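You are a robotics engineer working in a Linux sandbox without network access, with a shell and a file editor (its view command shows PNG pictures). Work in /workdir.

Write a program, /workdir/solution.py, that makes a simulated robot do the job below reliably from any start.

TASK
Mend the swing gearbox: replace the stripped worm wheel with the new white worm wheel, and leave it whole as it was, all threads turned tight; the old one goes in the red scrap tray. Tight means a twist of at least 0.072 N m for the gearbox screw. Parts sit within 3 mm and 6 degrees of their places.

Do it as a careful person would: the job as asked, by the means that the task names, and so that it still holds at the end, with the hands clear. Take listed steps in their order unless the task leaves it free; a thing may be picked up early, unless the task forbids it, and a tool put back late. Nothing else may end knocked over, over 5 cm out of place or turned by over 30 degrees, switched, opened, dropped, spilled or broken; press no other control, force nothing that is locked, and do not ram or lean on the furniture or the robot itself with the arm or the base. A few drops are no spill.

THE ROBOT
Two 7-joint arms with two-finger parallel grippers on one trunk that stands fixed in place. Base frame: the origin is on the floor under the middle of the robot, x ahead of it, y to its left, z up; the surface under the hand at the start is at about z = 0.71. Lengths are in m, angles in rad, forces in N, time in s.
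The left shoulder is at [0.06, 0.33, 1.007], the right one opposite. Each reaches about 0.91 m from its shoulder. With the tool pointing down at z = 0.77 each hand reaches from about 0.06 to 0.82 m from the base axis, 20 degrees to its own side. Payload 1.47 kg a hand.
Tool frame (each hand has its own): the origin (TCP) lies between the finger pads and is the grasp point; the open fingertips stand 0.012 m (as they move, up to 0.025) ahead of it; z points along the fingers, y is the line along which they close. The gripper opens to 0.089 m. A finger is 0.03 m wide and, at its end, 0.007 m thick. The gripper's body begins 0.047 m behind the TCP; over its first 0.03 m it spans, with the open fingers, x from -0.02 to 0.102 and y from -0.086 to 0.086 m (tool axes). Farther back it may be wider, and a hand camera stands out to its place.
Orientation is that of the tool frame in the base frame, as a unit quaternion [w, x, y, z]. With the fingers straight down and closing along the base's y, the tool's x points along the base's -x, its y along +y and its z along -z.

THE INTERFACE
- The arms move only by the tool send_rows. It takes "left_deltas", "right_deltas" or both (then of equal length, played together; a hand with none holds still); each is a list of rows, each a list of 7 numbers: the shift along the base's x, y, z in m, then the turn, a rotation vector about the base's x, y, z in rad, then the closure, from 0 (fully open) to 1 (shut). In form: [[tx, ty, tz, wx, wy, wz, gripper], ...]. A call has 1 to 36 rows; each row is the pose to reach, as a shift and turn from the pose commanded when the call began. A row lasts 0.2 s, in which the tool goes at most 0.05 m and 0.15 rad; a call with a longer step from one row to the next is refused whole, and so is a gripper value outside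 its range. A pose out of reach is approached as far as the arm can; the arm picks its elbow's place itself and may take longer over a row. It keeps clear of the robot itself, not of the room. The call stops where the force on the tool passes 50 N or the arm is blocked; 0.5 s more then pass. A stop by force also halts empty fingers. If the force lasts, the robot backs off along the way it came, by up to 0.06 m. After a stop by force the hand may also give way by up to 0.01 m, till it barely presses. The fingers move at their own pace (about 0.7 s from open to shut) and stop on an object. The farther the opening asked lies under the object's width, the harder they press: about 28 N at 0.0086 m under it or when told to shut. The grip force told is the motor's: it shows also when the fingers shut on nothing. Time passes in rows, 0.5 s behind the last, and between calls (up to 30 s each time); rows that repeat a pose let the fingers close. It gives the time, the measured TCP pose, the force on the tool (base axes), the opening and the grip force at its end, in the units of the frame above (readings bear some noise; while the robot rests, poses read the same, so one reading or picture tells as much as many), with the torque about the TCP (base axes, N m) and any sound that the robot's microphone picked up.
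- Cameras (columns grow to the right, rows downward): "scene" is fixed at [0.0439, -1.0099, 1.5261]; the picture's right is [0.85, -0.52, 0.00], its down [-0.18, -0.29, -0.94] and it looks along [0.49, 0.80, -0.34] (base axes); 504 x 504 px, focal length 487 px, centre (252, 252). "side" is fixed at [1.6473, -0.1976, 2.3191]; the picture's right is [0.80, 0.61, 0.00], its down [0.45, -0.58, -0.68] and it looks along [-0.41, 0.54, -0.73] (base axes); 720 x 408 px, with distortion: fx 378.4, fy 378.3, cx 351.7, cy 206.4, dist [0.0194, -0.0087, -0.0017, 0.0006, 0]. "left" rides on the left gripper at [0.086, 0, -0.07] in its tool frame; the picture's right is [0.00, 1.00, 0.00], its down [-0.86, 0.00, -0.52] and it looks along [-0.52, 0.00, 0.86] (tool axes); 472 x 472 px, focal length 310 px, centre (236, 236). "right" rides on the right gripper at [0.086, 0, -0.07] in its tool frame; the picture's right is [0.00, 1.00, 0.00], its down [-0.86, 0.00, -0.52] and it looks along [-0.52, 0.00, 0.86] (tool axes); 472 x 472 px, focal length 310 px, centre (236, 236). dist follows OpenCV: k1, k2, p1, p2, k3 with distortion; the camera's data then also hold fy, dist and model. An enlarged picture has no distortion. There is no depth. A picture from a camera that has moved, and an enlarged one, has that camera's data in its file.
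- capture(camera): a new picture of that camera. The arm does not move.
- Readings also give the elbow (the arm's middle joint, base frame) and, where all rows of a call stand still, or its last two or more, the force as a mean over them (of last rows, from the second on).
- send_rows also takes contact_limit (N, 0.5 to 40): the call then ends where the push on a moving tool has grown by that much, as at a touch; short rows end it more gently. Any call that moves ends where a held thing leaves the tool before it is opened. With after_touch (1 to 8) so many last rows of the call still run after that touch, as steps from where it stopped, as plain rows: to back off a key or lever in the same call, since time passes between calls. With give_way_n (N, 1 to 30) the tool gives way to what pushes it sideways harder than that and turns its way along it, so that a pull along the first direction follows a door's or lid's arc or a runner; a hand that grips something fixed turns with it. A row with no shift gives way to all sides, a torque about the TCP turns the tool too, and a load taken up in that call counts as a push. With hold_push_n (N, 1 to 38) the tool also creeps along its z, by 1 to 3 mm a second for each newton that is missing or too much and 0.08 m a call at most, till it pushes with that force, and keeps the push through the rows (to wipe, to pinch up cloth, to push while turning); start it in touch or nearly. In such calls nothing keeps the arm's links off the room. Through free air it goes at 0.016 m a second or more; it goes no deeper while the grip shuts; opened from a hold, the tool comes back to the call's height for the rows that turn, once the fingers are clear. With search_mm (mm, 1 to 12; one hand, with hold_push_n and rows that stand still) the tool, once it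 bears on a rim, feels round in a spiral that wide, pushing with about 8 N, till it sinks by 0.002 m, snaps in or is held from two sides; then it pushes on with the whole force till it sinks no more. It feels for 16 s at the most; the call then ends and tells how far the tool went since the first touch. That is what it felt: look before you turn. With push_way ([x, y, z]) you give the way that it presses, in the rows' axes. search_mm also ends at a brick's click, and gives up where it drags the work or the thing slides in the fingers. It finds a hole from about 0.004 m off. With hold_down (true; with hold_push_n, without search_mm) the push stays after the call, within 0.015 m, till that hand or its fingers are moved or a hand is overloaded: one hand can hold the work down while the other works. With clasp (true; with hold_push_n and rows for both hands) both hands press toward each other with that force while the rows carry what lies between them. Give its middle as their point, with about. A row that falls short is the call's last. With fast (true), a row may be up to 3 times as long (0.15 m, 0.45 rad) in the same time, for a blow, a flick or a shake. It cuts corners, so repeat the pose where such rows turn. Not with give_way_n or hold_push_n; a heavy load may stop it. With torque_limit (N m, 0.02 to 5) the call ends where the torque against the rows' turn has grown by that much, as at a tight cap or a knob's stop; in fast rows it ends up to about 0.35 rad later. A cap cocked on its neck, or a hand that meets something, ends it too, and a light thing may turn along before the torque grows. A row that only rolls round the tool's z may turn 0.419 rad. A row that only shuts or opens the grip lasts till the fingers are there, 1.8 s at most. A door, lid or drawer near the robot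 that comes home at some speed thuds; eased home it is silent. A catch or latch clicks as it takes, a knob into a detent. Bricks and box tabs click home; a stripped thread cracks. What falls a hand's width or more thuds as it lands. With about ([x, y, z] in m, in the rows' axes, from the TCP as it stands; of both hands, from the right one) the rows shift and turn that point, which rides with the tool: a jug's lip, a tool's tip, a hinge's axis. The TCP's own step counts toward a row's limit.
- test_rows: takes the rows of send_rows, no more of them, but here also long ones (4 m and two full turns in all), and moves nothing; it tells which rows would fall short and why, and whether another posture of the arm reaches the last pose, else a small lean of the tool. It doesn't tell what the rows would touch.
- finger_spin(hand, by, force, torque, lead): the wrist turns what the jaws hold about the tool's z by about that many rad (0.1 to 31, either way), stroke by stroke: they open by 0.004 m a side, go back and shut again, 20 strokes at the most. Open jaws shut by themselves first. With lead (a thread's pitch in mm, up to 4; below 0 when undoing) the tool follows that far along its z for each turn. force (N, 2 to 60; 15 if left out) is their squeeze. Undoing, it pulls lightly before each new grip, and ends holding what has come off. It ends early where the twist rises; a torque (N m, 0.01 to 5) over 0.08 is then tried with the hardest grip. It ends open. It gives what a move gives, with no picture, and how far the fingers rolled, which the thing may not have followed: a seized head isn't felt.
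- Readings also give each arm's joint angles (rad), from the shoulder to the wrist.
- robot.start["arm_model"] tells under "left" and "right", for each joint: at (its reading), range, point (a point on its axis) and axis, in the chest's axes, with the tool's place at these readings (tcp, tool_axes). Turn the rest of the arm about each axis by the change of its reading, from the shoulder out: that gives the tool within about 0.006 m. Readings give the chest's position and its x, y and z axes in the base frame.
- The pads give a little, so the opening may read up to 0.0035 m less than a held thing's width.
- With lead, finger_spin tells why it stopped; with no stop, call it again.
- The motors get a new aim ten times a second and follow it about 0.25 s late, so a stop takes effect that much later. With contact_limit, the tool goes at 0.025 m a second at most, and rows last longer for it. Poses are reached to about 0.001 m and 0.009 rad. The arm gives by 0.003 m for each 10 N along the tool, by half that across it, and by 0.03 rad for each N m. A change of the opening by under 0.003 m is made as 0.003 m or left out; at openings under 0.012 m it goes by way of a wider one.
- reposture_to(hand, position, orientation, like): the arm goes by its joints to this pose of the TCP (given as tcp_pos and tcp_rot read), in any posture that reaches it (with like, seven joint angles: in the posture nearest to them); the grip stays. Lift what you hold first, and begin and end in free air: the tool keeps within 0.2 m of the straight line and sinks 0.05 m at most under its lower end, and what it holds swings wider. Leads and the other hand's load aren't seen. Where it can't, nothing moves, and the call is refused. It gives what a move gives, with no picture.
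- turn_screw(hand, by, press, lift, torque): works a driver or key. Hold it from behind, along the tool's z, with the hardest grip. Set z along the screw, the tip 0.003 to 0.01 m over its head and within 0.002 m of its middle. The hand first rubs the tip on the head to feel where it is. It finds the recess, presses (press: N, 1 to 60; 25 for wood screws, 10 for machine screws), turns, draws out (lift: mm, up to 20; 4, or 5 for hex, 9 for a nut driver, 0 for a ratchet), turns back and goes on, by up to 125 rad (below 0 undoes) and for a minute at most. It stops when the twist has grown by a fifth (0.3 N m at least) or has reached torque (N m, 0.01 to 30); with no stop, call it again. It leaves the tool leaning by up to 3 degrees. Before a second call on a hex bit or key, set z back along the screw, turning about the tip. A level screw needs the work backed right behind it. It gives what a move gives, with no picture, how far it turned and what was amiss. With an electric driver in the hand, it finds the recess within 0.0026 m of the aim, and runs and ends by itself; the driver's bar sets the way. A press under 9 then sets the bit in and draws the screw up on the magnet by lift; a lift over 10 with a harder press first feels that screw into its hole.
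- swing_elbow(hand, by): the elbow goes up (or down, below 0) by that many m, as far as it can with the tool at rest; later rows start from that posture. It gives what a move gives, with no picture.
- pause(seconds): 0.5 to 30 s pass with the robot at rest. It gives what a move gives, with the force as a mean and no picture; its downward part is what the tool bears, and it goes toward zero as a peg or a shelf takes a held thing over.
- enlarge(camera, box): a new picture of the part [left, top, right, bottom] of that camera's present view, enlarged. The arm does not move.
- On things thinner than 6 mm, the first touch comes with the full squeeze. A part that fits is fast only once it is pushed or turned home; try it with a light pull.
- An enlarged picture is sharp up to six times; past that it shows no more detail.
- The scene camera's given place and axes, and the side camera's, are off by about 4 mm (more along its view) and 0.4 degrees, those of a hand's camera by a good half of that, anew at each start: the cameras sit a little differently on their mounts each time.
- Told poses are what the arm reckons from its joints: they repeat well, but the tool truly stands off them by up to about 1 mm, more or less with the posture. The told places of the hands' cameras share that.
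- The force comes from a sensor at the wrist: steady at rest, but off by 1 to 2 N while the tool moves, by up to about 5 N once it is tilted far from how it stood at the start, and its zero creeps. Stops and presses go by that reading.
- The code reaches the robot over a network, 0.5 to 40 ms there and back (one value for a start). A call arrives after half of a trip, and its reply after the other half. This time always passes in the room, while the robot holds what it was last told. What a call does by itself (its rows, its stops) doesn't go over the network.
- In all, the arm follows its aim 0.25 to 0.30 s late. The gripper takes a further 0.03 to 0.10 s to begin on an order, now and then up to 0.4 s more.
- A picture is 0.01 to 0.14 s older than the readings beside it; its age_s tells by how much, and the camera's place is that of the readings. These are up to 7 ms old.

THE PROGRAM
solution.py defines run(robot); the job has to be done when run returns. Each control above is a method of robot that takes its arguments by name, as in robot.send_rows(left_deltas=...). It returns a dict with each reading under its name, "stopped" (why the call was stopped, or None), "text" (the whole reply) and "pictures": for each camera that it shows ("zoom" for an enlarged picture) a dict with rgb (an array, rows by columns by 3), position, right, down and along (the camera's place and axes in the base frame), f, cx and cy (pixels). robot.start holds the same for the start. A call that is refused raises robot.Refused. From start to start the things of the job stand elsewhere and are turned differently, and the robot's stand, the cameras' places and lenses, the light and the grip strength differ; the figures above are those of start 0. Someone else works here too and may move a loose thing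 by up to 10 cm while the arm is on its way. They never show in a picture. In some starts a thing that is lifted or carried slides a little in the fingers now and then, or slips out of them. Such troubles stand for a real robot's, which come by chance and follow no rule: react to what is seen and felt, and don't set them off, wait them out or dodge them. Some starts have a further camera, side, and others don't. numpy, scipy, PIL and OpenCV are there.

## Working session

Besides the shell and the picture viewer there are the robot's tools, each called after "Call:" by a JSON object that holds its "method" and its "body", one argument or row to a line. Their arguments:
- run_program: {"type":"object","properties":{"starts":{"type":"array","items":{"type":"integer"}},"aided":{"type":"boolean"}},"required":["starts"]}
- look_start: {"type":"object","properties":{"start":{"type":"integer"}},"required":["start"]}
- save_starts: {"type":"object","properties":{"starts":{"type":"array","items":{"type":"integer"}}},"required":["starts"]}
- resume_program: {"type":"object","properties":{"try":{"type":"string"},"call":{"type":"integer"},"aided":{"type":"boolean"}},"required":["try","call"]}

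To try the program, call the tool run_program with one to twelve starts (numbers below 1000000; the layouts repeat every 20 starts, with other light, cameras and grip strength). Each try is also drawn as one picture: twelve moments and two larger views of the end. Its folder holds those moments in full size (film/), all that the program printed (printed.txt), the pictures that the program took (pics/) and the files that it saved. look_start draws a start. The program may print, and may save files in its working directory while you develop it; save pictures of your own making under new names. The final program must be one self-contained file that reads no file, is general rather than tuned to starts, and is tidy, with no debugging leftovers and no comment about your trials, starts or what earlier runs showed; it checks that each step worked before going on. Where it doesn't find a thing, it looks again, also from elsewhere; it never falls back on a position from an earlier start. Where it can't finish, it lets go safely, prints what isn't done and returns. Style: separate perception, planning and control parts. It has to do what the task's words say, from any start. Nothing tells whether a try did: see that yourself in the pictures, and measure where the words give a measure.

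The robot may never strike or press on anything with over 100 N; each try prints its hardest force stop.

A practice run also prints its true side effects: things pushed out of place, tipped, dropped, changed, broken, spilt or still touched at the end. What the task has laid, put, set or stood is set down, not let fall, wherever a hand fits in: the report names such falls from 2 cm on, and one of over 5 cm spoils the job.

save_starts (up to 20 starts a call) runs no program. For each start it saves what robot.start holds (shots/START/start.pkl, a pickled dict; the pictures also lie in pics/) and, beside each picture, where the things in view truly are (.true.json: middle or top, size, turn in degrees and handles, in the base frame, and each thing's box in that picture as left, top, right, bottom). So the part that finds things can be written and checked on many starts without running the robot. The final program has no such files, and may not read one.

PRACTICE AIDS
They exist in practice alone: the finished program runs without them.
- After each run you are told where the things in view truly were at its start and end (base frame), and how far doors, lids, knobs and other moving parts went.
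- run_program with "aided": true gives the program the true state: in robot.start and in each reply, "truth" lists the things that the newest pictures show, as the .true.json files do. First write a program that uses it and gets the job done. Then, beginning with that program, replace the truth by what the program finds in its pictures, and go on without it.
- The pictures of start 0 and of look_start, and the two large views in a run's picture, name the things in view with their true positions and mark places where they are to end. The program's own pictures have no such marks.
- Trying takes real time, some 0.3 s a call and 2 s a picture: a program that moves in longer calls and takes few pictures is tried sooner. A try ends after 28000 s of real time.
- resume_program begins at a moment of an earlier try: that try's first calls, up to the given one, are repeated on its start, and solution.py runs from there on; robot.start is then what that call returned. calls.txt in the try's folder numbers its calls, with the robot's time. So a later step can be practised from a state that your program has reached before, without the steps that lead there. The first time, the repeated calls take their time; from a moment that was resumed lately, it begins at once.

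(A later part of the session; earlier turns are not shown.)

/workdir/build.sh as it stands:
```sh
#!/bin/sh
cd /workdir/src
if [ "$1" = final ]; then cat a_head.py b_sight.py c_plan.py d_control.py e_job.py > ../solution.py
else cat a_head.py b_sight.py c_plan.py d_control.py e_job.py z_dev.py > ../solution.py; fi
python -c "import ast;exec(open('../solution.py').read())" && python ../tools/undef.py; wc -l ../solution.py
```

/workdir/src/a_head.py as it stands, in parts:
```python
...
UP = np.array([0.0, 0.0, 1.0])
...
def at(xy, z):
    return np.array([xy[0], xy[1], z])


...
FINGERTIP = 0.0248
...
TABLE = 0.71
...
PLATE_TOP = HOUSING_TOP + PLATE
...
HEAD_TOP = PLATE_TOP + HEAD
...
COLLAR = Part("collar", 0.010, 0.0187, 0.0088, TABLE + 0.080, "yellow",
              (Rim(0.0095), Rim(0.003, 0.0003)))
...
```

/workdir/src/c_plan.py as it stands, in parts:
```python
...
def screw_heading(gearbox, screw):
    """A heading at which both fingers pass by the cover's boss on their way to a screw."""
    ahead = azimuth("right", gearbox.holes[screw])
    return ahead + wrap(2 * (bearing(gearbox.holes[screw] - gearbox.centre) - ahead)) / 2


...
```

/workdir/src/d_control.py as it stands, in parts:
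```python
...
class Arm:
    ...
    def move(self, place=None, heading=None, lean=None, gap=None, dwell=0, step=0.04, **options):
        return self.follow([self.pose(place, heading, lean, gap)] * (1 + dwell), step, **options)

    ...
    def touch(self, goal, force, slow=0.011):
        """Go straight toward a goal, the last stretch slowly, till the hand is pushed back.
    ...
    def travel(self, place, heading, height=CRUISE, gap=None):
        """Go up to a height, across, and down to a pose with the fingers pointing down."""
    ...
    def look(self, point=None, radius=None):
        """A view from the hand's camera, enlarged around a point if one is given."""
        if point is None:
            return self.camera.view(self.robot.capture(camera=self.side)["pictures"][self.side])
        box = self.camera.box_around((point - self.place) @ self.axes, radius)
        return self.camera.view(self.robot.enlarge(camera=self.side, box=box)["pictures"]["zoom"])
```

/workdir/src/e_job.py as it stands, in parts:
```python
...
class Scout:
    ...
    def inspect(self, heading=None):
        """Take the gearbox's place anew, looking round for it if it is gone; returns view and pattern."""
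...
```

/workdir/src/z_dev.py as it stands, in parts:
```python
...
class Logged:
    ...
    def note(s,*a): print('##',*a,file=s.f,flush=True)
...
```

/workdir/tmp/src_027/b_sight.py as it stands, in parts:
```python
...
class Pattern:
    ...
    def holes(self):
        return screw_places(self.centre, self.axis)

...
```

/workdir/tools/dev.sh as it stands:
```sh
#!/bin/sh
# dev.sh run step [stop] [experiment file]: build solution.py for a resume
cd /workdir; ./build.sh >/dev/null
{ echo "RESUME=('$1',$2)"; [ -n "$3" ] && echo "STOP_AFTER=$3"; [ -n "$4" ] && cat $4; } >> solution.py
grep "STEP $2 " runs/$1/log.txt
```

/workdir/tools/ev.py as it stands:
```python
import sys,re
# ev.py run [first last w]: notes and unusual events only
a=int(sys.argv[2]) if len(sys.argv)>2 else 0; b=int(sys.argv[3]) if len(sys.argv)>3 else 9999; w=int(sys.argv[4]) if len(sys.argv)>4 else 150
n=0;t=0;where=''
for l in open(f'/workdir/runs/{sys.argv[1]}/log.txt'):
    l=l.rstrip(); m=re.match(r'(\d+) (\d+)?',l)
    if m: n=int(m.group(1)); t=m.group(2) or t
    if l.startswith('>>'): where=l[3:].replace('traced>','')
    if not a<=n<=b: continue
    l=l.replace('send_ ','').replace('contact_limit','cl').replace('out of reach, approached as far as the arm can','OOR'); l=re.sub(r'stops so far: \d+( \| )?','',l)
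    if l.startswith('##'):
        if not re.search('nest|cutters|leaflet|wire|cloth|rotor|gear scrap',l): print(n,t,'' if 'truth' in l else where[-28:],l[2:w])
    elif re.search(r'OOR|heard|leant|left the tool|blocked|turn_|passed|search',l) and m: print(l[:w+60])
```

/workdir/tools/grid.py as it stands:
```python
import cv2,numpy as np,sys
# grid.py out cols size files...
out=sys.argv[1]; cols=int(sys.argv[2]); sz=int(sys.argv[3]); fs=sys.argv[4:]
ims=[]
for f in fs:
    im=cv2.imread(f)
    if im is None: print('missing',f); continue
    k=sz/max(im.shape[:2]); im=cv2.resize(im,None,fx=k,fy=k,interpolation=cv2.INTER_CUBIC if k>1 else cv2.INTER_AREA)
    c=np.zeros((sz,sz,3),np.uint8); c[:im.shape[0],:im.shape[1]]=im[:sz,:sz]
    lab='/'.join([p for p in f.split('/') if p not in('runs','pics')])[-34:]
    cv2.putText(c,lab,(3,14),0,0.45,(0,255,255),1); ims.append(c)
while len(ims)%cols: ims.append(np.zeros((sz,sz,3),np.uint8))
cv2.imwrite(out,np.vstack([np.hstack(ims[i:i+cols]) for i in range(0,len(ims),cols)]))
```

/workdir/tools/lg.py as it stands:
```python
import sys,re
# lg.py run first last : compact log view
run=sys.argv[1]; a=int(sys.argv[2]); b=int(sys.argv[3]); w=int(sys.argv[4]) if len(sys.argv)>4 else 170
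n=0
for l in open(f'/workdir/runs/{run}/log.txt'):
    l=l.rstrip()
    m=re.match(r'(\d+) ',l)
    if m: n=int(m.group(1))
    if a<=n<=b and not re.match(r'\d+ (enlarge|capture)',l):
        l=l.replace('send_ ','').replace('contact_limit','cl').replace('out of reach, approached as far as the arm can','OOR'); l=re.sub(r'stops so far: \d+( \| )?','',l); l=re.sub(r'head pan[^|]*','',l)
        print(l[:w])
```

Call:
{"method": "run_program", "body": {
  "starts": [120,122,131,132],
  "aided": true
}}

```text
start 120: the program ran to its end; ended at 882 s after 430 calls; force stops 0; side effects: none; picture: runs/028_start120/film.png
truly, at the start (base frame, m): pedestal fan motor middle [0.497, -0.101, 0.766], turned -88.0 degrees; white worm wheel middle [0.536, -0.286, 0.736], turned 135.0 degrees; black gearbox cover middle [0.498, -0.151, 0.788], turned -88.0 degrees; gearbox screw middle [0.466, -0.122, 0.773], turned -88.0 degrees; gearbox screw middle [0.468, -0.182, 0.773], turned -88.0 degrees; gearbox screw middle [0.53, -0.18, 0.773], turned -88.0 degrees; cream pull knob middle [0.498, -0.151, 0.823], turned -88.0 degrees; gear scrap top [0.509, 0.087, 0.714], turned -80.0 degrees; blue screwdriver middle [0.467, -0.34, 0.733], turned -90.0 degrees; gear board middle [0.515, -0.34, 0.721], turned -90.0 degrees; red scrap tray middle [0.509, 0.087, 0.722], turned -80.0 degrees; gearbox leaflet middle [0.706, -0.098, 0.844], turned -90.0 degrees; copper wire middle [0.63, 0.333, 0.718]
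truly, at the end (base frame, m): pedestal fan motor middle [0.496, -0.101, 0.766], turned -89.0 degrees; white worm wheel middle [0.497, -0.151, 0.772], turned 80.0 degrees; black gearbox cover middle [0.498, -0.151, 0.788], turned -89.0 degrees; gearbox screw middle [0.561, -0.422, 0.725], turned 176.0 degrees; cream pull knob middle [0.379, -0.294, 0.723], turned -88.0 degrees; stripped worm wheel middle [0.509, 0.089, 0.732], turned -77.0 degrees; gear scrap top [0.509, 0.087, 0.714], turned -80.0 degrees; blue screwdriver middle [0.467, -0.34, 0.733], turned -90.0 degrees; gear board middle [0.515, -0.34, 0.721], turned -90.0 degrees; wire spool middle [0.35, 0.794, 0.785], turned -90.0 degrees; copper wire middle [0.63, 0.333, 0.718]
truly, parts that move: red side cutters handle turns from 0 (shut) to 38 (open) degrees: -0 at the start, -0 to -0 on the way, -0 at the end
call 341 put_in>inspect>sight_gearbox>sight>travel: what the right hand held has slipped from it
call 348 let_go>park>insert>travel: a screw has slipped from the hand
call 353 let_go>park>insert>travel: a screw has slipped from the hand
call 364 put_in>insert>travel: a screw has slipped from the hand
call 371 let_go>park>insert>travel: a screw has slipped from the hand
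call 376 let_go>park>insert>travel: a screw has slipped from the hand
call 387 put_in>insert>travel: a screw has slipped from the hand
call 394 let_go>park>insert>travel: a screw has slipped from the hand
call 399 let_go>park>insert>travel: a screw has slipped from the hand
call 410 put_in>insert>travel: a screw has slipped from the hand
call 417 let_go>park>insert>travel: a screw has slipped from the hand
call 422 let_go>park>insert>travel: a screw has slipped from the hand
Not done: put in screw 2; put in screw 3; turn the screws tight; put the screwdriver back; press on the knob.
calls 430 cpu 21

start 122: the program ran to its end; ended at 1524 s after 797 calls; force stops 0; side effects: none; picture: runs/028_start122/film.png
truly, at the start (base frame, m): pedestal fan motor middle [0.529, 0.009, 0.766], turned -91.0 degrees; white worm wheel middle [0.673, -0.203, 0.736], turned -73.0 degrees; black gearbox cover middle [0.528, -0.041, 0.788], turned -91.0 degrees; gearbox screw middle [0.498, -0.011, 0.773], turned -91.0 degrees; gearbox screw middle [0.497, -0.071, 0.773], turned -91.0 degrees; gearbox screw middle [0.559, -0.072, 0.773], turned -91.0 degrees; cream pull knob middle [0.528, -0.041, 0.823], turned -91.0 degrees; gear scrap top [0.621, 0.181, 0.714], turned -91.0 degrees; red scrap tray middle [0.621, 0.181, 0.722], turned -91.0 degrees; blue screwdriver middle [0.567, -0.24, 0.733], turned -90.0 degrees; copper wire middle [0.73, 0.433, 0.718]; gearbox leaflet middle [0.806, 0.002, 0.844], turned -90.0 degrees; gear board middle [0.615, -0.24, 0.721], turned -90.0 degrees
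truly, at the end (base frame, m): pedestal fan motor middle [0.529, 0.008, 0.766], turned -92.0 degrees; white worm wheel middle [0.527, -0.043, 0.772], turned -136.0 degrees; black gearbox cover middle [0.527, -0.043, 0.788], turned -92.0 degrees; gearbox screw middle [0.497, -0.011, 0.773], turned -153.0 degrees; cream pull knob middle [0.527, -0.042, 0.824], turned -91.0 degrees; stripped worm wheel middle [0.621, 0.18, 0.732], turned -78.0 degrees; gear scrap top [0.621, 0.181, 0.714], turned -91.0 degrees; blue screwdriver middle [0.568, -0.24, 0.733], turned -90.0 degrees; gear board middle [0.614, -0.24, 0.721], turned -90.0 degrees
truly, parts that move: red side cutters handle turns from 0 (shut) to 38 (open) degrees: -0 at the start, -0 to -0 on the way, -0 at the end
call 577 mount_knob>release>rise[knob]: the knob does not snap home
call 647 mount_knob>release>rise[knob]: the knob does not snap home
call 717 mount_knob>release>rise[knob]: the knob does not snap home
call 787 mount_knob>release>rise[knob]: the knob does not snap home
Not done: press on the knob.
calls 797 cpu 24

start 131: the program ran to its end; ended at 1185 s after 546 calls; force stops 1, the hardest at 50 N; side effects: none; picture: runs/028_start131/film.png
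truly, at the start (base frame, m): pedestal fan motor middle [0.432, -0.104, 0.766], turned -136.0 degrees; white worm wheel middle [0.582, -0.362, 0.737], turned -90.0 degrees; black gearbox cover middle [0.396, -0.138, 0.788], turned -136.0 degrees; gearbox screw middle [0.396, -0.095, 0.773], turned -136.0 degrees; gearbox screw middle [0.353, -0.137, 0.773], turned -136.0 degrees; gearbox screw middle [0.396, -0.182, 0.773], turned -136.0 degrees; cream pull knob middle [0.396, -0.138, 0.823], turned -136.0 degrees; gear scrap top [0.514, 0.107, 0.714], turned -83.0 degrees; red scrap tray middle [0.514, 0.107, 0.722], turned -83.0 degrees; blue screwdriver middle [0.467, -0.34, 0.733], turned -90.0 degrees; gear board middle [0.515, -0.34, 0.721], turned -90.0 degrees; gearbox leaflet middle [0.706, -0.098, 0.844], turned -90.0 degrees; copper wire middle [0.63, 0.333, 0.718]
truly, at the end (base frame, m): pedestal fan motor middle [0.431, -0.105, 0.766], turned -136.0 degrees; white worm wheel middle [0.395, -0.14, 0.772], turned 94.0 degrees; black gearbox cover middle [0.395, -0.139, 0.788], turned -137.0 degrees; gearbox screw middle [0.395, -0.096, 0.773], turned 149.0 degrees; cream pull knob middle [0.396, -0.139, 0.823], turned -134.0 degrees; gear scrap top [0.514, 0.107, 0.714], turned -83.0 degrees; blue screwdriver middle [0.468, -0.341, 0.733], turned -91.0 degrees; gear board middle [0.515, -0.34, 0.721], turned -90.0 degrees; wire spool middle [0.35, 0.794, 0.785], turned -90.0 degrees; copper wire middle [0.63, 0.333, 0.718]
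truly, parts that move: red side cutters handle turns from 0 (shut) to 38 (open) degrees: -0 at the start, -0 to -0 on the way, -0 at the end
call 110 take_out>undo>spin>grip>stay: the right arm stopped in row 13 (right hand): the force on the tool passed its limit at 50 N (the readings are from after the stop); the commanded pose is now the measured one
The gearbox is mended.
calls 546 cpu 22

start 132: the program ran to its end; ended at 190 s after 124 calls; force stops 0; side effects: none; picture: runs/028_start132/film.png
truly, at the start (base frame, m): pedestal fan motor middle [0.61, -0.054, 0.766], turned -92.0 degrees; white worm wheel middle [0.667, -0.273, 0.736], turned 34.0 degrees; black gearbox cover middle [0.608, -0.104, 0.788], turned -93.0 degrees; gearbox screw middle [0.578, -0.073, 0.773], turned -92.0 degrees; gearbox screw middle [0.575, -0.133, 0.773], turned -92.0 degrees; gearbox screw middle [0.637, -0.136, 0.773], turned -92.0 degrees; cream pull knob middle [0.608, -0.104, 0.823], turned -92.0 degrees; gear scrap top [0.622, 0.143, 0.714], turned -85.0 degrees; blue screwdriver middle [0.562, -0.295, 0.733], turned -90.0 degrees; red scrap tray middle [0.622, 0.143, 0.722], turned -85.0 degrees; gear board middle [0.61, -0.296, 0.721], turned -90.0 degrees
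truly, at the end (base frame, m): pedestal fan motor middle [0.61, -0.054, 0.766], turned -93.0 degrees; white worm wheel middle [0.403, -0.095, 0.728], turned 35.0 degrees; brass clutch collar middle [0.608, -0.104, 0.795], turned -93.0 degrees; black gearbox cover middle [0.608, -0.104, 0.788], turned -93.0 degrees; gearbox screw middle [0.578, -0.073, 0.773], turned -92.0 degrees; gearbox screw middle [0.575, -0.133, 0.773], turned -93.0 degrees; gearbox screw middle [0.637, -0.136, 0.773], turned -92.0 degrees; cream pull knob middle [0.483, -0.267, 0.723], turned -91.0 degrees; gear scrap top [0.622, 0.143, 0.714], turned -85.0 degrees; blue screwdriver middle [0.562, -0.295, 0.733], turned -90.0 degrees; gear board middle [0.61, -0.296, 0.721], turned -90.0 degrees
truly, parts that move: red side cutters handle turns from 0 (shut) to 38 (open) degrees: -0 at the start, -0 to -0 on the way, -0 at the end
call 72 take_out>undo>spin>touch: the fingers do not get down around a screw's head
call 86 take_out>undo>spin>touch: the fingers do not get down around a screw's head
call 100 take_out>undo>spin>touch: the fingers do not get down around a screw's head
call 114 take_out>undo>spin>touch: the fingers do not get down around a screw's head
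Not done: take out screw 1; take out screw 2; take out screw 3; lift off the cover; take out the collar; take out the stripped wheel; put the stripped wheel in the tray; put in the new wheel; put in the collar; put on the cover; put in screw 1; put in screw 2; put in screw 3; turn the screws tight; put the screwdriver back; press on the knob.
calls 124 cpu 7
```

```bash
cd /workdir && echo 132; python tools/lg.py 028_start132 66 73 170; echo 131; python tools/lg.py 028_start131 100 112 200; echo 122; python tools/lg.py 028_start122 545 577 130
```

```text
132
66 107 r 0.4849 -0.2677 0.7428 h-0.994 F 0.3 -0.2 -0.4 Tz 0.0 o 0.0371 J 0.5 0.2 0.96 n=3
>> remove>park>set_down>rise[knob]
67 108 r 0.4843 -0.2683 0.8162 h-0.994 F 0.9 -0.3 0.1 Tz -0.01 o 0.0371 J 0.5 0.1 1.08 n=2
>> remove>park>set_down[knob]
## truth cream pull knob [0.483, -0.267, 0.723] -91.0 0
## find_part [(([ 0.4859, -0.268 , 0.736 ]), 1.5860223770141602)]
## STEP 3 after call 68
>> take_out>undo>spin>inspect>sight_gearbox>sight>travel
69 112 r 0.6073 -0.1523 0.9145 h1.534 F 0.5 -0.8 -0.2 Tz 0.0 o 0.0371 J 0.6 0.2 -1.32 n=14
>> take_out>undo>spin>inspect>sight_gearbox>sight
## truth brass clutch collar [0.608, -0.104, 0.795] -93.0 0
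## find_pattern [ 0.6099 -0.105 ] 1.5309 sc [1.14 1.12 0.97] off [0.1 0.2 0.1]
>> take_out>undo>spin>travel
71 115 r 0.5806 -0.0741 0.8192 h-0.808 F 0.8 -0.6 -0.2 Tz 0.0 o 0.0152 J 1.0 0.5 0.98 n=11
>> take_out>undo>spin>touch
72 117 r 0.58 -0.0735 0.8044 h-0.806 F 0.2 -0.3 0.9 Tz 0.0 o 0.0152 J 1.0 0.5 0.96 n=8 cl=3 stopped in row 7 (right hand): touch
## TROUBLE the fingers do not get down around a screw's head
>>
131
100 218 r 0.5588 -0.3569 0.7636 h-1.586 F 0.1 0.4 -0.3 Tz 0.01 o 0.0088 J -0.1 -0.1 1.58 n=6
>> take_out>park>insert>feel_down>touch
101 221 r 0.5588 -0.3576 0.7515 h-1.586 F 0.3 0.3 -0.2 Tz 0.0 o 0.0088 J -0.1 -0.1 1.58 n=11 cl=2 stopped in row 11 (right hand): touch
## feel_down (np.True_, (-0.3))
>> take_out>park>insert>grip>stay
102 222 r 0.5588 -0.3576 0.7515 h-1.586 F 0.2 0.3 -0.2 Tz -0.01 o 0.0148 J -0.1 -0.1 1.58 n=3
>> take_out>park>insert>rise
103 223 r 0.5592 -0.3568 0.91 h-1.586 F 0.4 0.4 -0.5 Tz 0.01 o 0.0148 J -0.1 -0.0 1.55 n=4
## STEP 4 after call 103
>> take_out>undo>spin>inspect>sight_gearbox>sight>travel
104 226 r 0.3601 -0.1717 0.9143 h0.769 F 0.4 0.1 -0.5 Tz 0.0 o 0.0148 J 0.1 0.2 -0.44 n=13
>> take_out>undo>spin>inspect>sight_gearbox>sight
## truth screws [0.353, -0.137, 0.773] 0 [0.396, -0.182, 0.773] 0 [0.559, -0.358, 0.725] 0
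## find_pattern [ 0.3949 -0.1385] 0.7679 sc [1.38 1.06 1.25] off [0.3 0.1 0.2]
>> take_out>undo>spin>travel
106 229 r 0.3519 -0.1366 0.8189 h-0.032 F 0.6 0.7 0.1 Tz 0.01 o 0.0148 J -0.1 0.2 0.49 n=7
>> take_out>undo>spin>touch
107 231 r 0.3519 -0.1372 0.8013 h-0.032 F 0.0 0.4 0.4 Tz 0.0 o 0.0148 J -0.1 0.1 0.53 n=8 cl=3 stopped in row 8 (right hand): touch
>> take_out>undo>spin
108 232 r 0.3517 -0.1376 0.8023 h-0.032 F 0.2 0.6 -0.1 Tz 0.0 o 0.0148 J -0.1 0.1 0.53 n=1
109 236 r 0.3518 -0.1377 0.8045 h0.512 F 1.0 0.5 0.8 Tz 0.01 o 0.0 J -0.0 0.1 -0.02 n=17 stopped in row 13 (right hand): the force on the tool passed its limit at 50 N (the readings are from after the
>> take_out>undo>spin>grip>stay
110 237 r 0.3522 -0.1375 0.804 h0.512 F 0.5 0.5 -0.1 Tz 0.0 o 0.0148 J -0.0 0.1 -0.02 n=3
## TROUBLE the right arm stopped in row 13 (right hand): the force on the tool passed its limit at 50 N (the readings are from after the stop); the commanded pose is now the measured one
>>
## truth rotor board [0.47, 0.06, 0.434] -90.0 0
>> let_go>stay
122
545 1227 r 0.5274 -0.0426 0.8427 h-0.990 F -1.7 -1.7 3.0 Tz -0.01 o 0.0216 J 0.6 0.0 1.53 n=1
546 1228 r 0.5274 -0.0426 0.8427 h-0.990 F -2.6 -2.2 4.8 Tz -0.01 o 0.0216 J 0.6 0.0 1.53 n=1
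547 1228 r 0.5274 -0.0426 0.8427 h-0.990 F -3.3 -2.7 6.7 Tz -0.01 o 0.0216 J 0.6 0.0 1.53 n=1
548 1229 r 0.5274 -0.0426 0.8427 h-0.990 F -4.1 -3.3 8.4 Tz -0.01 o 0.0216 J 0.6 0.0 1.53 n=1
549 1230 r 0.5274 -0.0426 0.8427 h-0.990 F -4.9 -3.8 10.0 Tz -0.01 o 0.0216 J 0.6 0.0 1.53 n=1
550 1230 r 0.5274 -0.0426 0.8427 h-0.990 F -5.7 -4.3 11.8 Tz -0.01 o 0.0216 J 0.6 0.0 1.53 n=1
551 1231 r 0.5274 -0.0426 0.8426 h-0.990 F -4.8 -4.3 12.6 Tz -0.01 o 0.0216 J 0.6 0.0 1.53 n=1
552 1232 r 0.5275 -0.0426 0.8426 h-0.990 F -7.3 -5.4 15.4 Tz -0.02 o 0.0216 J 0.6 0.0 1.53 n=1
553 1233 r 0.5274 -0.0426 0.8426 h-0.990 F -6.4 -5.3 16.0 Tz -0.01 o 0.0216 J 0.6 0.0 1.53 n=1
554 1233 r 0.5275 -0.0426 0.8425 h-0.990 F -7.2 -5.8 17.8 Tz -0.01 o 0.0216 J 0.6 0.0 1.53 n=1
555 1234 r 0.5275 -0.0426 0.8425 h-0.990 F -8.3 -6.5 19.6 Tz -0.01 o 0.0216 J 0.6 0.0 1.53 n=1
556 1235 r 0.5275 -0.0426 0.8425 h-0.992 F -9.0 -7.0 21.3 Tz -0.01 o 0.0216 J 0.6 0.0 1.53 n=1
557 1236 r 0.5275 -0.0426 0.8425 h-0.992 F -10.0 -7.6 23.0 Tz -0.02 o 0.0216 J 0.6 0.0 1.53 n=1
558 1236 r 0.5275 -0.0426 0.8424 h-0.992 F -10.7 -8.2 24.7 Tz -0.02 o 0.0216 J 0.6 0.0 1.53 n=1
559 1237 r 0.5275 -0.0426 0.8424 h-0.992 F -11.8 -8.7 26.5 Tz -0.01 o 0.0216 J 0.6 0.0 1.53 n=1
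560 1238 r 0.5275 -0.0428 0.8417 h-0.992 F -12.0 -8.9 27.1 Tz -0.02 o 0.0213 J 0.6 0.0 1.53 n=1
561 1238 r 0.5272 -0.0428 0.8408 h-0.992 F -12.1 -8.9 26.9 Tz -0.02 o 0.0213 J 0.6 0.0 1.53 n=1
562 1239 r 0.5272 -0.0426 0.84 h-0.992 F -12.0 -9.0 27.1 Tz -0.02 o 0.0213 J 0.6 0.0 1.53 n=1
563 1240 r 0.5273 -0.0426 0.8391 h-0.992 F -11.7 -8.8 27.2 Tz -0.02 o 0.0213 J 0.6 0.0 1.53 n=1
564 1241 r 0.5275 -0.0427 0.8386 h-0.992 F -11.8 -8.8 27.3 Tz -0.01 o 0.0213 J 0.6 0.0 1.53 n=1
565 1241 r 0.5274 -0.0425 0.8369 h-0.992 F -11.9 -9.1 27.4 Tz -0.01 o 0.0213 J 0.6 0.0 1.53 n=1
566 1242 r 0.5275 -0.0427 0.8358 h-0.992 F -12.0 -9.0 27.5 Tz -0.01 o 0.0213 J 0.6 0.0 1.53 n=1
567 1243 r 0.5275 -0.0426 0.835 h-0.992 F -12.0 -8.9 27.3 Tz -0.01 o 0.0213 J 0.6 0.0 1.53 n=1
568 1244 r 0.5277 -0.0426 0.8337 h-0.992 F -12.0 -8.9 27.2 Tz -0.01 o 0.0213 J 0.6 0.0 1.53 n=1
569 1245 r 0.5269 -0.0428 0.8344 h-0.990 F 0.6 -0.8 1.4 Tz -0.01 o 0.0213 J 0.6 0.0 1.53 n=7
>> mount_knob>draw_up
570 1246 r 0.527 -0.0428 0.8344 h-0.990 F 0.5 -0.7 -0.3 Tz -0.01 o 0.0213 J 0.6 0.0 1.53 n=1
571 1247 r 0.527 -0.043 0.8349 h-0.990 F 0.5 -0.8 -1.6 Tz 0.0 o 0.0213 J 0.6 0.0 1.53 n=1
572 1248 r 0.527 -0.0427 0.8352 h-0.990 F -0.1 -0.9 -1.3 Tz -0.01 o 0.0213 J 0.6 0.0 1.53 n=1
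573 1248 r 0.5269 -0.0426 0.8362 h-0.990 F -0.3 -1.0 -1.4 Tz 0.0 o 0.0213 J 0.6 0.0 1.53 n=1
574 1249 r 0.527 -0.0431 0.8376 h-0.990 F 0.2 0.2 -1.5 Tz -0.01 o 0.0213 J 0.6 0.0 1.53 n=1
>> mount_knob
575 1250 r 0.5272 -0.043 0.8341 h-0.990 F 0.1 -0.4 -0.9 Tz -0.01 o 0.0213 J 0.6 0.0 1.53 n=1
>> mount_knob>release>grip>stay[knob]
576 1251 r 0.5271 -0.043 0.8332 h-0.990 F -0.6 -1.0 -1.0 Tz -0.01 o 0.038 J 0.6 0.0 1.53 n=3
>> mount_knob>release>rise[knob]
577 1253 r 0.5267 -0.0431 0.9091 h-0.990 F -0.3 -1.0 -1.1 Tz -0.01 o 0.038 J 0.6 0.0 1.53 n=2
## TROUBLE the knob does not snap home
>>
```

```bash
cd /workdir && python tools/lg.py 028_start120 332 345 200; ls runs/028_start132/p07*.png runs/028_start120/p34*.png
```

```text
332 756 r 0.33 -0.4201 1.0002 h-1.775 F 0.5 -0.5 0.2 Tz 0.02 o 0.0 J 0.1 -0.2 1.68 n=9
333 759 repos r 0.3301 -0.42 0.9999 h-0.321 F 0.3 -0.2 0.1 Tz 0.02 o 0.0 J -0.3 -0.0 0.01
## spin ((0, -1, 8), {0: 0.0})
## STEP 14 after call 333
>> put_in>inspect_rack>sight>travel
334 761 r 0.5587 -0.3428 0.8802 h-1.588 F 0.3 -0.5 0.4 Tz 0.02 o 0.0 J -0.4 -0.1 1.63 n=10
>> put_in>inspect_rack>sight
## truth screws [0.465, -0.122, 0.773] 0 [0.56, -0.389, 0.725] 0 [0.561, -0.422, 0.725] 0
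## find_pattern [ 0.5604 -0.3897] -1.5590 sc [2.15 1.17 1.32] off [0.4 0.7 0.2]
>> put_in>pluck>travel
336 764 r 0.5605 -0.3891 0.7873 h-1.588 F 0.3 -0.3 0.4 Tz 0.01 o 0.0147 J -0.4 -0.2 1.6 n=7
>> put_in>pluck>grasp[screw]
337 764 r 0.5601 -0.3883 0.7703 h-1.586 F 0.0 0.0 0.3 Tz 0.02 o 0.0147 J -0.4 -0.2 1.62 n=1
>> put_in>pluck>grasp>touch[screw]
338 767 r 0.5598 -0.3892 0.752 h-1.588 F 0.2 -0.4 0.2 Tz 0.0 o 0.0147 J -0.4 -0.2 1.64 n=8 cl=4
>> put_in>pluck>grasp>grip>stay[screw]
339 768 r 0.5597 -0.3892 0.752 h-1.588 F 0.3 -0.4 0.3 Tz 0.0 o 0.0093 J -0.4 -0.2 1.64 n=3
>> put_in>pluck>touch
340 770 r 0.5599 -0.3893 0.764 h-1.588 F 0.2 -0.2 0.2 Tz 0.01 o 0.0093 J -0.4 -0.2 1.63 n=8 cl=3
>> put_in>inspect>sight_gearbox>sight>travel
341 774 r 0.5325 -0.3044 0.912 h1.201 F 0.3 -0.2 0.2 Tz 0.02 o 0.0 J -0.6 -0.1 -1.09 n=17 stopped in row 14 (right hand): the held thing left the tool; the commanded pose is now the measured one
## TROUBLE what the right hand held has slipped from it
>>
>> let_go>stay
344 775 l 0.3302 0.4503 0.9997 h0.419 F -0.5 -0.6 -0.4 Tz 0.0 o 0.03 J -0.4 -0.0 0.01 n=3
345 776 r 0.5324 -0.3045 0.9118 h1.198 F 0.3 -0.3 0.1 Tz 0.02 o 0.0 J -0.6 -0.1 -1.09 n=3
>> let_go>park>inspect_rack>sight>travel
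runs/028_start120/p342.png
runs/028_start120/p343.png
runs/028_start120/p347.png
runs/028_start120/p349.png
runs/028_start132/p070.png
runs/028_start132/p073.png
runs/028_start132/p074.png
```

```bash
cd /workdir && ls runs/028_start132/film | head -20; python tools/grid.py tmp/g.png 3 460 runs/028_start132/p070.png runs/028_start132/p073.png runs/028_start132/p074.png runs/028_start120/p342.png runs/028_start120/p347.png runs/028_start120/p335.png; python tools/ev.py 028_start132 0 40 200; python tools/ev.py 028_start120 341 360 200
```

```text
00_0s.png
01_13s.png
02_37s.png
03_48s.png
04_61s.png
05_84s.png
06_95s.png
07_112s.png
08_126s.png
09_144s.png
10_173s.png
11_190s.png
0 0   truth pedestal fan motor [0.61, -0.054, 0.766] -92.0 0
0 0   truth white worm wheel [0.667, -0.273, 0.736] 34.0 0
0 0   truth black gearbox cover [0.608, -0.104, 0.788] -93.0 0
0 0   truth cream pull knob [0.608, -0.104, 0.823] -92.0 0
0 0   truth blue screwdriver [0.562, -0.295, 0.733] -90.0 0
0 0   truth red scrap tray [0.622, 0.143, 0.722] -85.0 0
0 0   truth gear board [0.61, -0.296, 0.721] -90.0 0
0 0   truth screws [0.575, -0.133, 0.773] 0 [0.578, -0.073, 0.773] 0 [0.637, -0.136, 0.773] 0
0 0   STEP 0 after call 0
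8 16 survey>search_gearbox>search  find_part [(([ 0.6084, -0.102 , 0.836 ]), 1.0049269199371338), (([ 0.5827, -0.0718, 0.836 ]), 0.9842967391014099), (([ 0.5956, -0.235 , 0.836 ]), 0.8597866296768188), (([ 0.7799, -0.2463, 0.836 ]),
9 16 rch_gearbox>search>recognise  find_part [(([ 0.6093, -0.102 , 0.836 ]), 1.1536779403686523)]
9 16 rch_gearbox>search>recognise  find_pattern [ 0.6094 -0.1015] 1.5337 sc [1.09 1.2 1.11] off [0. 0.2 0.2]
11 20 _gearbox>sight_gearbox>sight  find_pattern [ 0.611 -0.1039] 1.5308 sc [1.06 1.15 1.01] off [0.1 0.2 0.1]
13 22 >inspect>sight_gearbox>sight  find_pattern [ 0.6113 -0.1039] 1.5307 sc [1.09 1.12 1.02] off [0.2 0.3 0.1]
15 25 >inspect>sight_gearbox>sight  find_pattern [ 0.6096 -0.1061] 1.5334 sc [1.1 1.12 1.23] off [0.4 0.3 0.2]
15 25 >inspect>sight_gearbox>sight  calibrate (np.True_, ([-0.0007, 0.0011, -0.0004, -0.0012, -0.0007, -0.0003]))
17 30 >survey>search_driver>search  find_driver Driver(butt=([ 0.5667, -0.193 ]), direction=-1.606936402378335)
19 32 rch_part>search[white wheel]  find_part [(([ 0.6703, -0.2733, 0.754 ]), 1.353408932685852), (([ 0.7758, -0.182 , 0.754 ]), 0.7203256487846375), (([ 0.7634, -0.164 , 0.754 ]), 0.5736377239227295)]
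20 32 earch>recognise[white wheel]  find_part [(([ 0.671 , -0.2731, 0.754 ]), 1.8241780996322632)]
21 32 earch>recognise[white wheel]  find_part [(([ 0.7756, -0.1822, 0.754 ]), 0.37399542331695557)]
22 32 earch>recognise[white wheel]  find_part [(([ 0.764 , -0.1638, 0.754 ]), 0.0295533686876297)]
26 37 >inspect>sight_gearbox>sight  find_pattern [ 0.6101 -0.1052] 1.5349 sc [1.12 1.15 1.03] off [0.1 0.2 0.1]
26 37 >inspect>sight_gearbox>sight  parking_spot [ 0.4757 -0.1181]
26 37 >inspect>sight_gearbox>sight  parking_spot [ 0.4757 -0.0071]
26 37 >inspect>sight_gearbox>sight  parking_spot [ 0.4877 -0.1931]
26 37 >inspect>sight_gearbox>sight  parking_spot [ 0.4847 -0.2681]
26 37 >inspect>sight_gearbox>sight  parking_spot [ 0.4037 -0.0941]
26 37 >inspect>sight_gearbox>sight  STEP 1 after call 26
28 40 up>locate>hover[white wheel]  find_part [(([ 0.6679, -0.2742, 0.754 ]), 1.8763459920883179)]
30 41 up>locate>hover[white wheel]  find_part [(([ 0.669 , -0.2744, 0.754 ]), 1.8430906534194946)]
30 41 up>locate>hover[white wheel]  crossing [ 0.6679 -0.2742 0.755 ]
32 42 up>locate>hover[white wheel]  find_part [(([ 0.6686, -0.2738, 0.755 ]), 1.8291666507720947)]
341 774 r 0.5325 -0.3044 0.912 h1.201 F 0.3 -0.2 0.2 Tz 0.02 o 0.0 J -0.6 -0.1 -1.09 n=17 stopped in row 14 (right hand): the held thing left the tool; the commanded pose is now the measured one
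341 774 t>sight_gearbox>sight>travel  TROUBLE what the right hand held has slipped from it
347 779 t_go>park>inspect_rack>sight  find_pattern [ 0.5602 -0.39 ] -1.5590 sc [2.13 2.09 1.3 ] off [0.3 0.3 0.3]
348 782 let_go>park>insert>travel  TROUBLE a screw has slipped from the hand
352 784 t_go>park>inspect_rack>sight  find_pattern [ 0.5607 -0.3901] -1.5590 sc [2.13 2.1 1.27] off [0.2 0.3 0.1]
353 786 let_go>park>insert>travel  TROUBLE a screw has slipped from the hand
```

View /workdir/tmp/g.png

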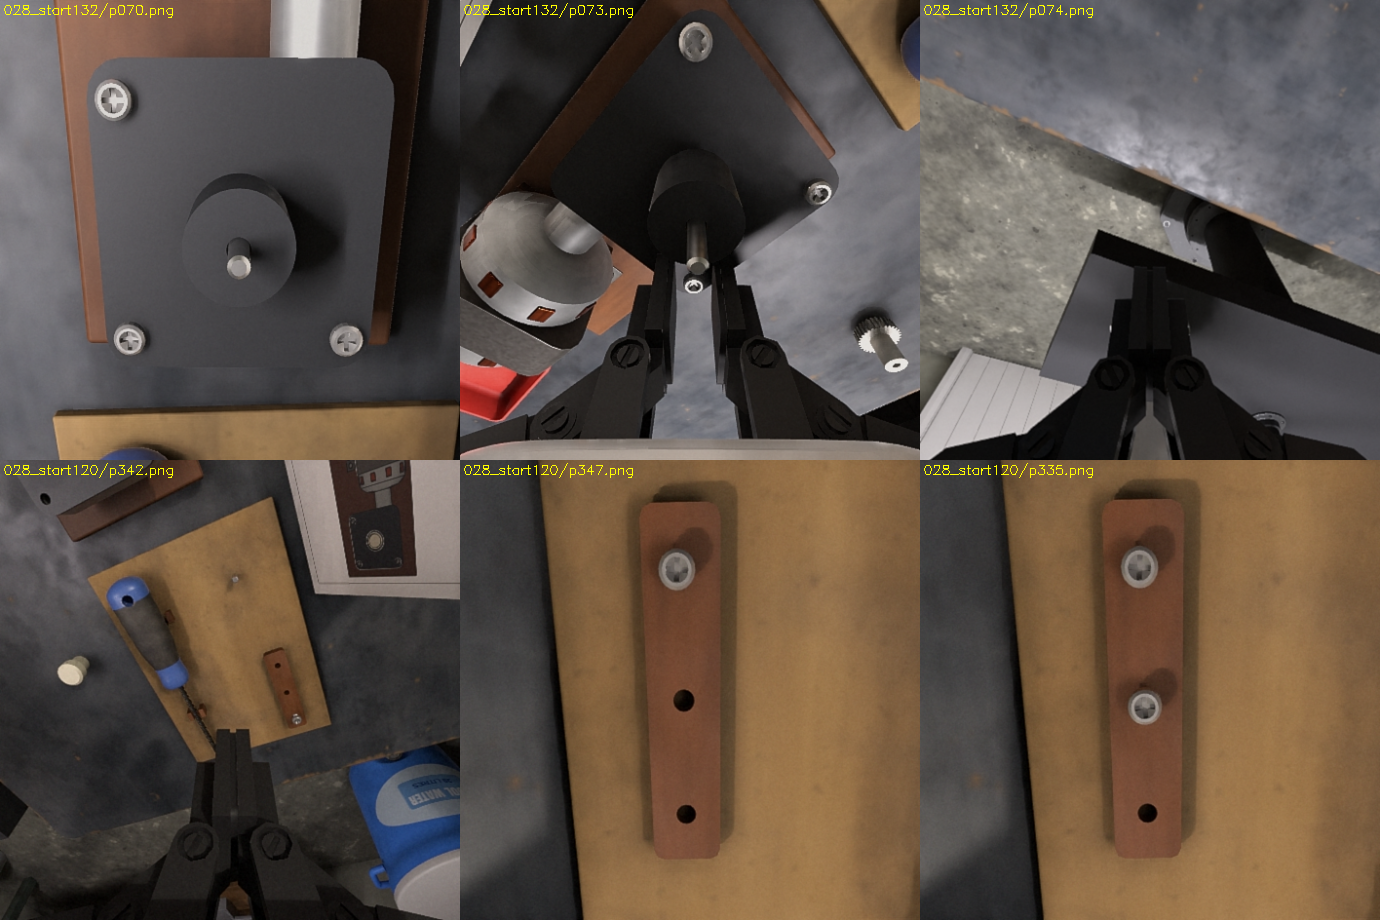

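View /workdir/runs/028_start132/film.png

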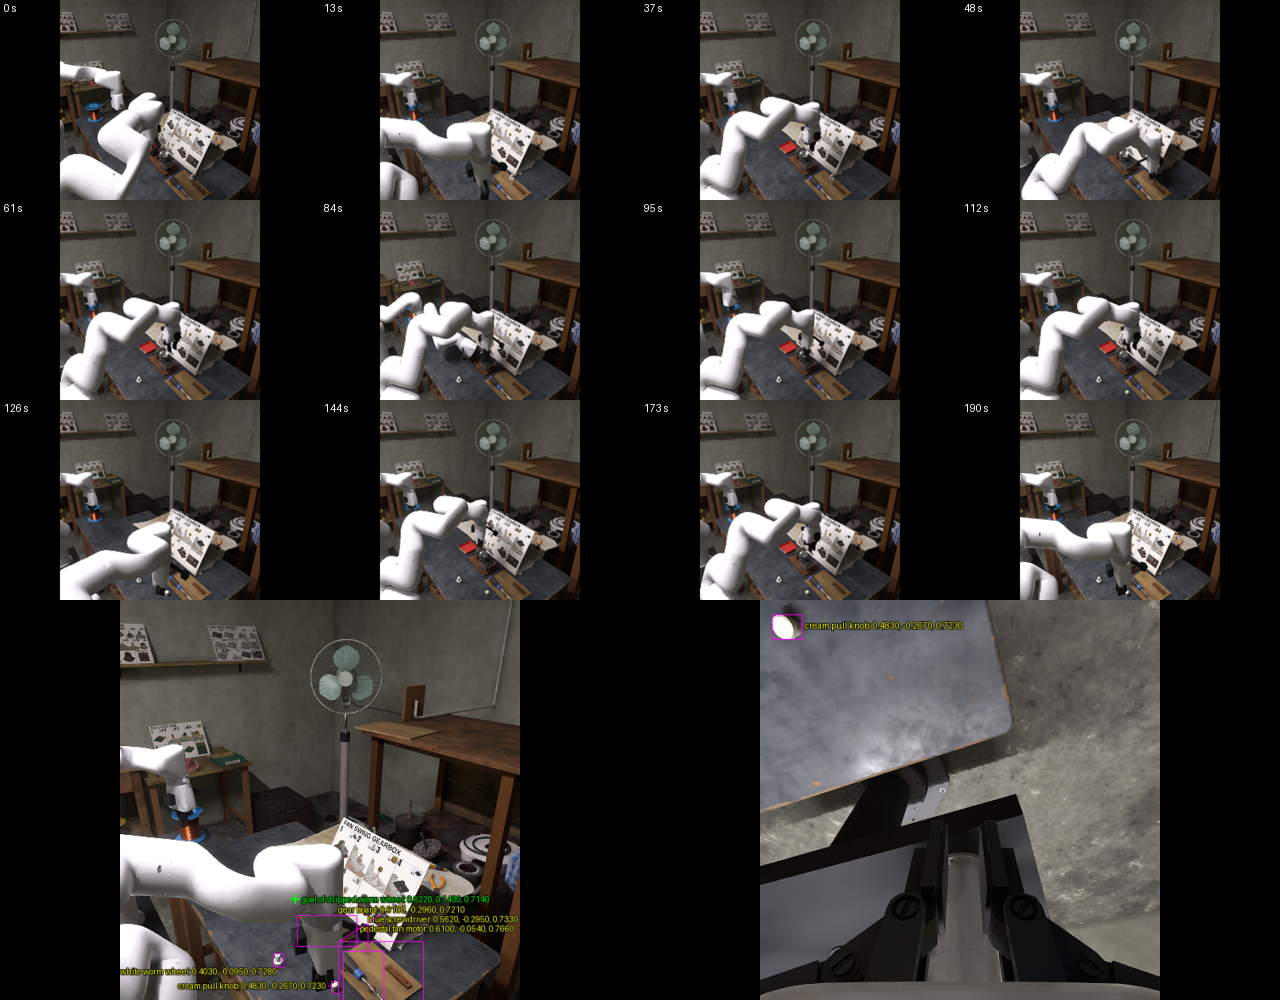

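```bash
cd /workdir && cat > tmp/x3.py <<'E'
def experiment(job,robot):
    arm,scout=job.right,job.scout
    g=scout.inspect()[1]
    xy=scout.spots[COLLAR]
    for gap in (0,0.015,0.04):
        arm.travel(at(xy,TABLE+FINGERTIP+0.015),0.5,gap=gap); arm.touch(at(xy,TABLE+FINGERTIP-0.004),3); robot.note('table',gap,arm.place[2]-TABLE-FINGERTIP)
    for screw in (0,1,2):
        for h in (screw_heading(g,screw),screw_heading(g,screw)+1.57):
            xy=g.holes[screw]
            arm.travel(at(xy,HEAD_TOP+FINGERTIP+0.014),h,gap=0.015); arm.touch(at(xy,PLATE_TOP+FINGERTIP-0.003),3); robot.note('plate',screw,h,arm.place[2]-PLATE_TOP-FINGERTIP)
            arm.move(arm.aim-0.002*UP,steady=True); robot.note('torque',arm.force,arm.reply['right_torque'])
            arm.look(at(xy,HEAD_TOP),0.02)
    return True
E
tools/dev.sh 028_start132 3 "" tmp/x3.py
```

```text
## STEP 3 after call 68
```

Call:
{"method": "resume_program", "body": {
  "try": "028_start132",
  "call": 68,
  "aided": true
}}

```text
start 132: the program ran to its end; ended at 161 s after 32 calls; force stops 0; side effects: gear cover is still touched; picture: runs/029_start132/film.png
truly, at the start (base frame, m): pedestal fan motor middle [0.61, -0.054, 0.766], turned -92.0 degrees; white worm wheel middle [0.667, -0.273, 0.736], turned 34.0 degrees; black gearbox cover middle [0.608, -0.104, 0.788], turned -93.0 degrees; gearbox screw middle [0.578, -0.073, 0.773], turned -92.0 degrees; gearbox screw middle [0.575, -0.133, 0.773], turned -92.0 degrees; gearbox screw middle [0.637, -0.136, 0.773], turned -92.0 degrees; cream pull knob middle [0.608, -0.104, 0.823], turned -92.0 degrees; gear scrap top [0.622, 0.143, 0.714], turned -85.0 degrees; blue screwdriver middle [0.562, -0.295, 0.733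], turned -90.0 degrees; red scrap tray middle [0.622, 0.143, 0.722], turned -85.0 degrees; gear board middle [0.61, -0.296, 0.721], turned -90.0 degrees
truly, at the end (base frame, m): pedestal fan motor middle [0.61, -0.054, 0.766], turned -93.0 degrees; white worm wheel middle [0.403, -0.095, 0.728], turned 35.0 degrees; black gearbox cover middle [0.608, -0.104, 0.788], turned -93.0 degrees; gearbox screw middle [0.578, -0.073, 0.773], turned -92.0 degrees; gearbox screw middle [0.575, -0.133, 0.773], turned -93.0 degrees; gearbox screw middle [0.637, -0.136, 0.773], turned -93.0 degrees; cream pull knob middle [0.483, -0.267, 0.723], turned -91.0 degrees; gear scrap top [0.622, 0.143, 0.714], turned -85.0 degrees; blue screwdriver middle [0.562, -0.295, 0.733], turned -90.0 degrees; gearbox leaflet middle [0.806, -0.048, 0.844], turned -90.0 degrees; gear board middle [0.61, -0.296, 0.721], turned -90.0 degrees; red scrap tray middle [0.622, 0.143, 0.722], turned -85.0 degrees; red side cutters middle [1.031, -0.042, 0.719], turned 45.0 degrees; red side cutters handle middle [1.039, -0.069, 0.719], turned to -0.0 degrees (shut 0.0, open 38.0); emery paper middle [1.068, -0.11, 0.712], its own corners [[1.096, -0.063, 0.711], [1.019, -0.134, 0.713], [1.04, -0.157, 0.714], [1.118, -0.087, 0.711]], 100% lying open; work cloth middle [0.978, 0.143, 0.711], its own corners [[0.697, 0.541, 0.712], [0.747, -0.273, 0.71], [1.225, -0.211, 0.71], [1.215, 0.525, 0.711]], 100% lying open
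truly, parts that move: red side cutters handle turns from 0 (shut) to 38 (open) degrees: -0 at the start, -0 to -0 on the way, -0 at the end
calls 100 cpu 1
```

```bash
cd /workdir && grep -E "## (table|plate|torque)" runs/029_start132/log.txt; for r in 028_start120 028_start122 028_start131; do grep -A1 "spin>touch" runs/$r/log.txt | grep "cl=3" | awk '{printf "%s ",$7}'; echo; done;  for r in runs/025_*; do grep -A1 "spin>touch" $r/log.txt | grep "cl=3" | awk '{printf "%s ",$7}'; echo $r; done
```

```text
## table 0 0.001400000000000002
## table 0.015 0.002499999999999992
## table 0.04 0.001300000000000013
## plate 0 -0.8100883497476695 0.002600000000000092
## torque [-0.3 -0.9  2.9] [0.04, 0.11, 0.01]
## plate 0 0.7599116502523305 0.002700000000000081
## torque [ 0.2 -1.5  2.6] [0.04, 0.05, -0.01]
## plate 1 0.7279240284312158 0.002400000000000003
## torque [-1.1 -1.   3.1] [0.08, 0.04, 0.01]
## plate 1 2.2979240284312157 0.002400000000000003
## torque [-0.7 -0.6  2.9] [0.05, 0.01, 0.01]
## plate 2 -0.8100883497476696 0.0031000000000000368
## torque [-0.8 -0.8  2.9] [0.09, 0.04, 0.02]
## plate 2 0.7599116502523304 0.002700000000000081
## torque [-1.2 -0.9  2.9] [0.1, 0.03, 0.02]



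runs/025_start120
runs/025_start121
runs/025_start122
runs/025_start123
runs/025_start125
runs/025_start126
runs/025_start131
runs/025_start132
runs/025_start133
runs/025_start137
runs/025_start138
runs/025_start139
```

```bash
cd /workdir && for r in runs/02[3-8]_*; do [ -f $r/log.txt ] && echo $r $(grep -A1 "spin>touch" $r/log.txt | grep "contact_limit=3" | awk '{printf "%.1f ",($7-0.8015)*1000}'); done | cut -c6-100
```

```text
023_start101 0.0 0.0 -0.1 0.8 0.0 0.0
023_start106 0.3 0.3 0.2 1.8 0.3 0.4 0.4
023_start108 0.3 0.2 0.4 0.3 0.3 0.2
023_start110 0.1 0.3 0.4 0.5 0.4 0.3
023_start111
023_start113 0.1 0.1 0.1
023_start117 0.0 0.3 0.4 -0.2 -0.4 0.4 -0.3 -0.1 0.6 0.0 -0.3 0.5
023_start118
024_start106
025_start120 0.2 0.2 0.2
025_start121 0.0 -0.2 -0.1 -0.4
025_start122 0.1 0.3 0.2
025_start123 -0.7 -0.1 0.2 0.3 0.2 0.3
025_start125 -0.5 -0.2 -0.6 0.4 -0.2 -0.3
025_start126 0.0 0.1 0.0 0.9 0.7 2.8 2.9 2.5 2.7
025_start131 -0.3 -0.1 -0.1
025_start132 2.8 2.8 2.8 2.8
025_start133 0.2 0.4 -0.1
025_start137 0.2 0.0 0.0
025_start138 0.3 0.2 0.2 1.5 1.0 2.7 2.7 2.6 2.6
025_start139 0.2 0.0 0.1 0.3
026_start120 0.2
027_start120
028_start120 0.3 0.4 0.4 0.5
028_start122 0.1 0.1 0.2 0.3 0.1 0.0
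028_start131 -0.2 -0.2 -0.2 -0.3 0.0 0.0 -0.1
028_start132 2.9 2.6 2.7 2.8
```

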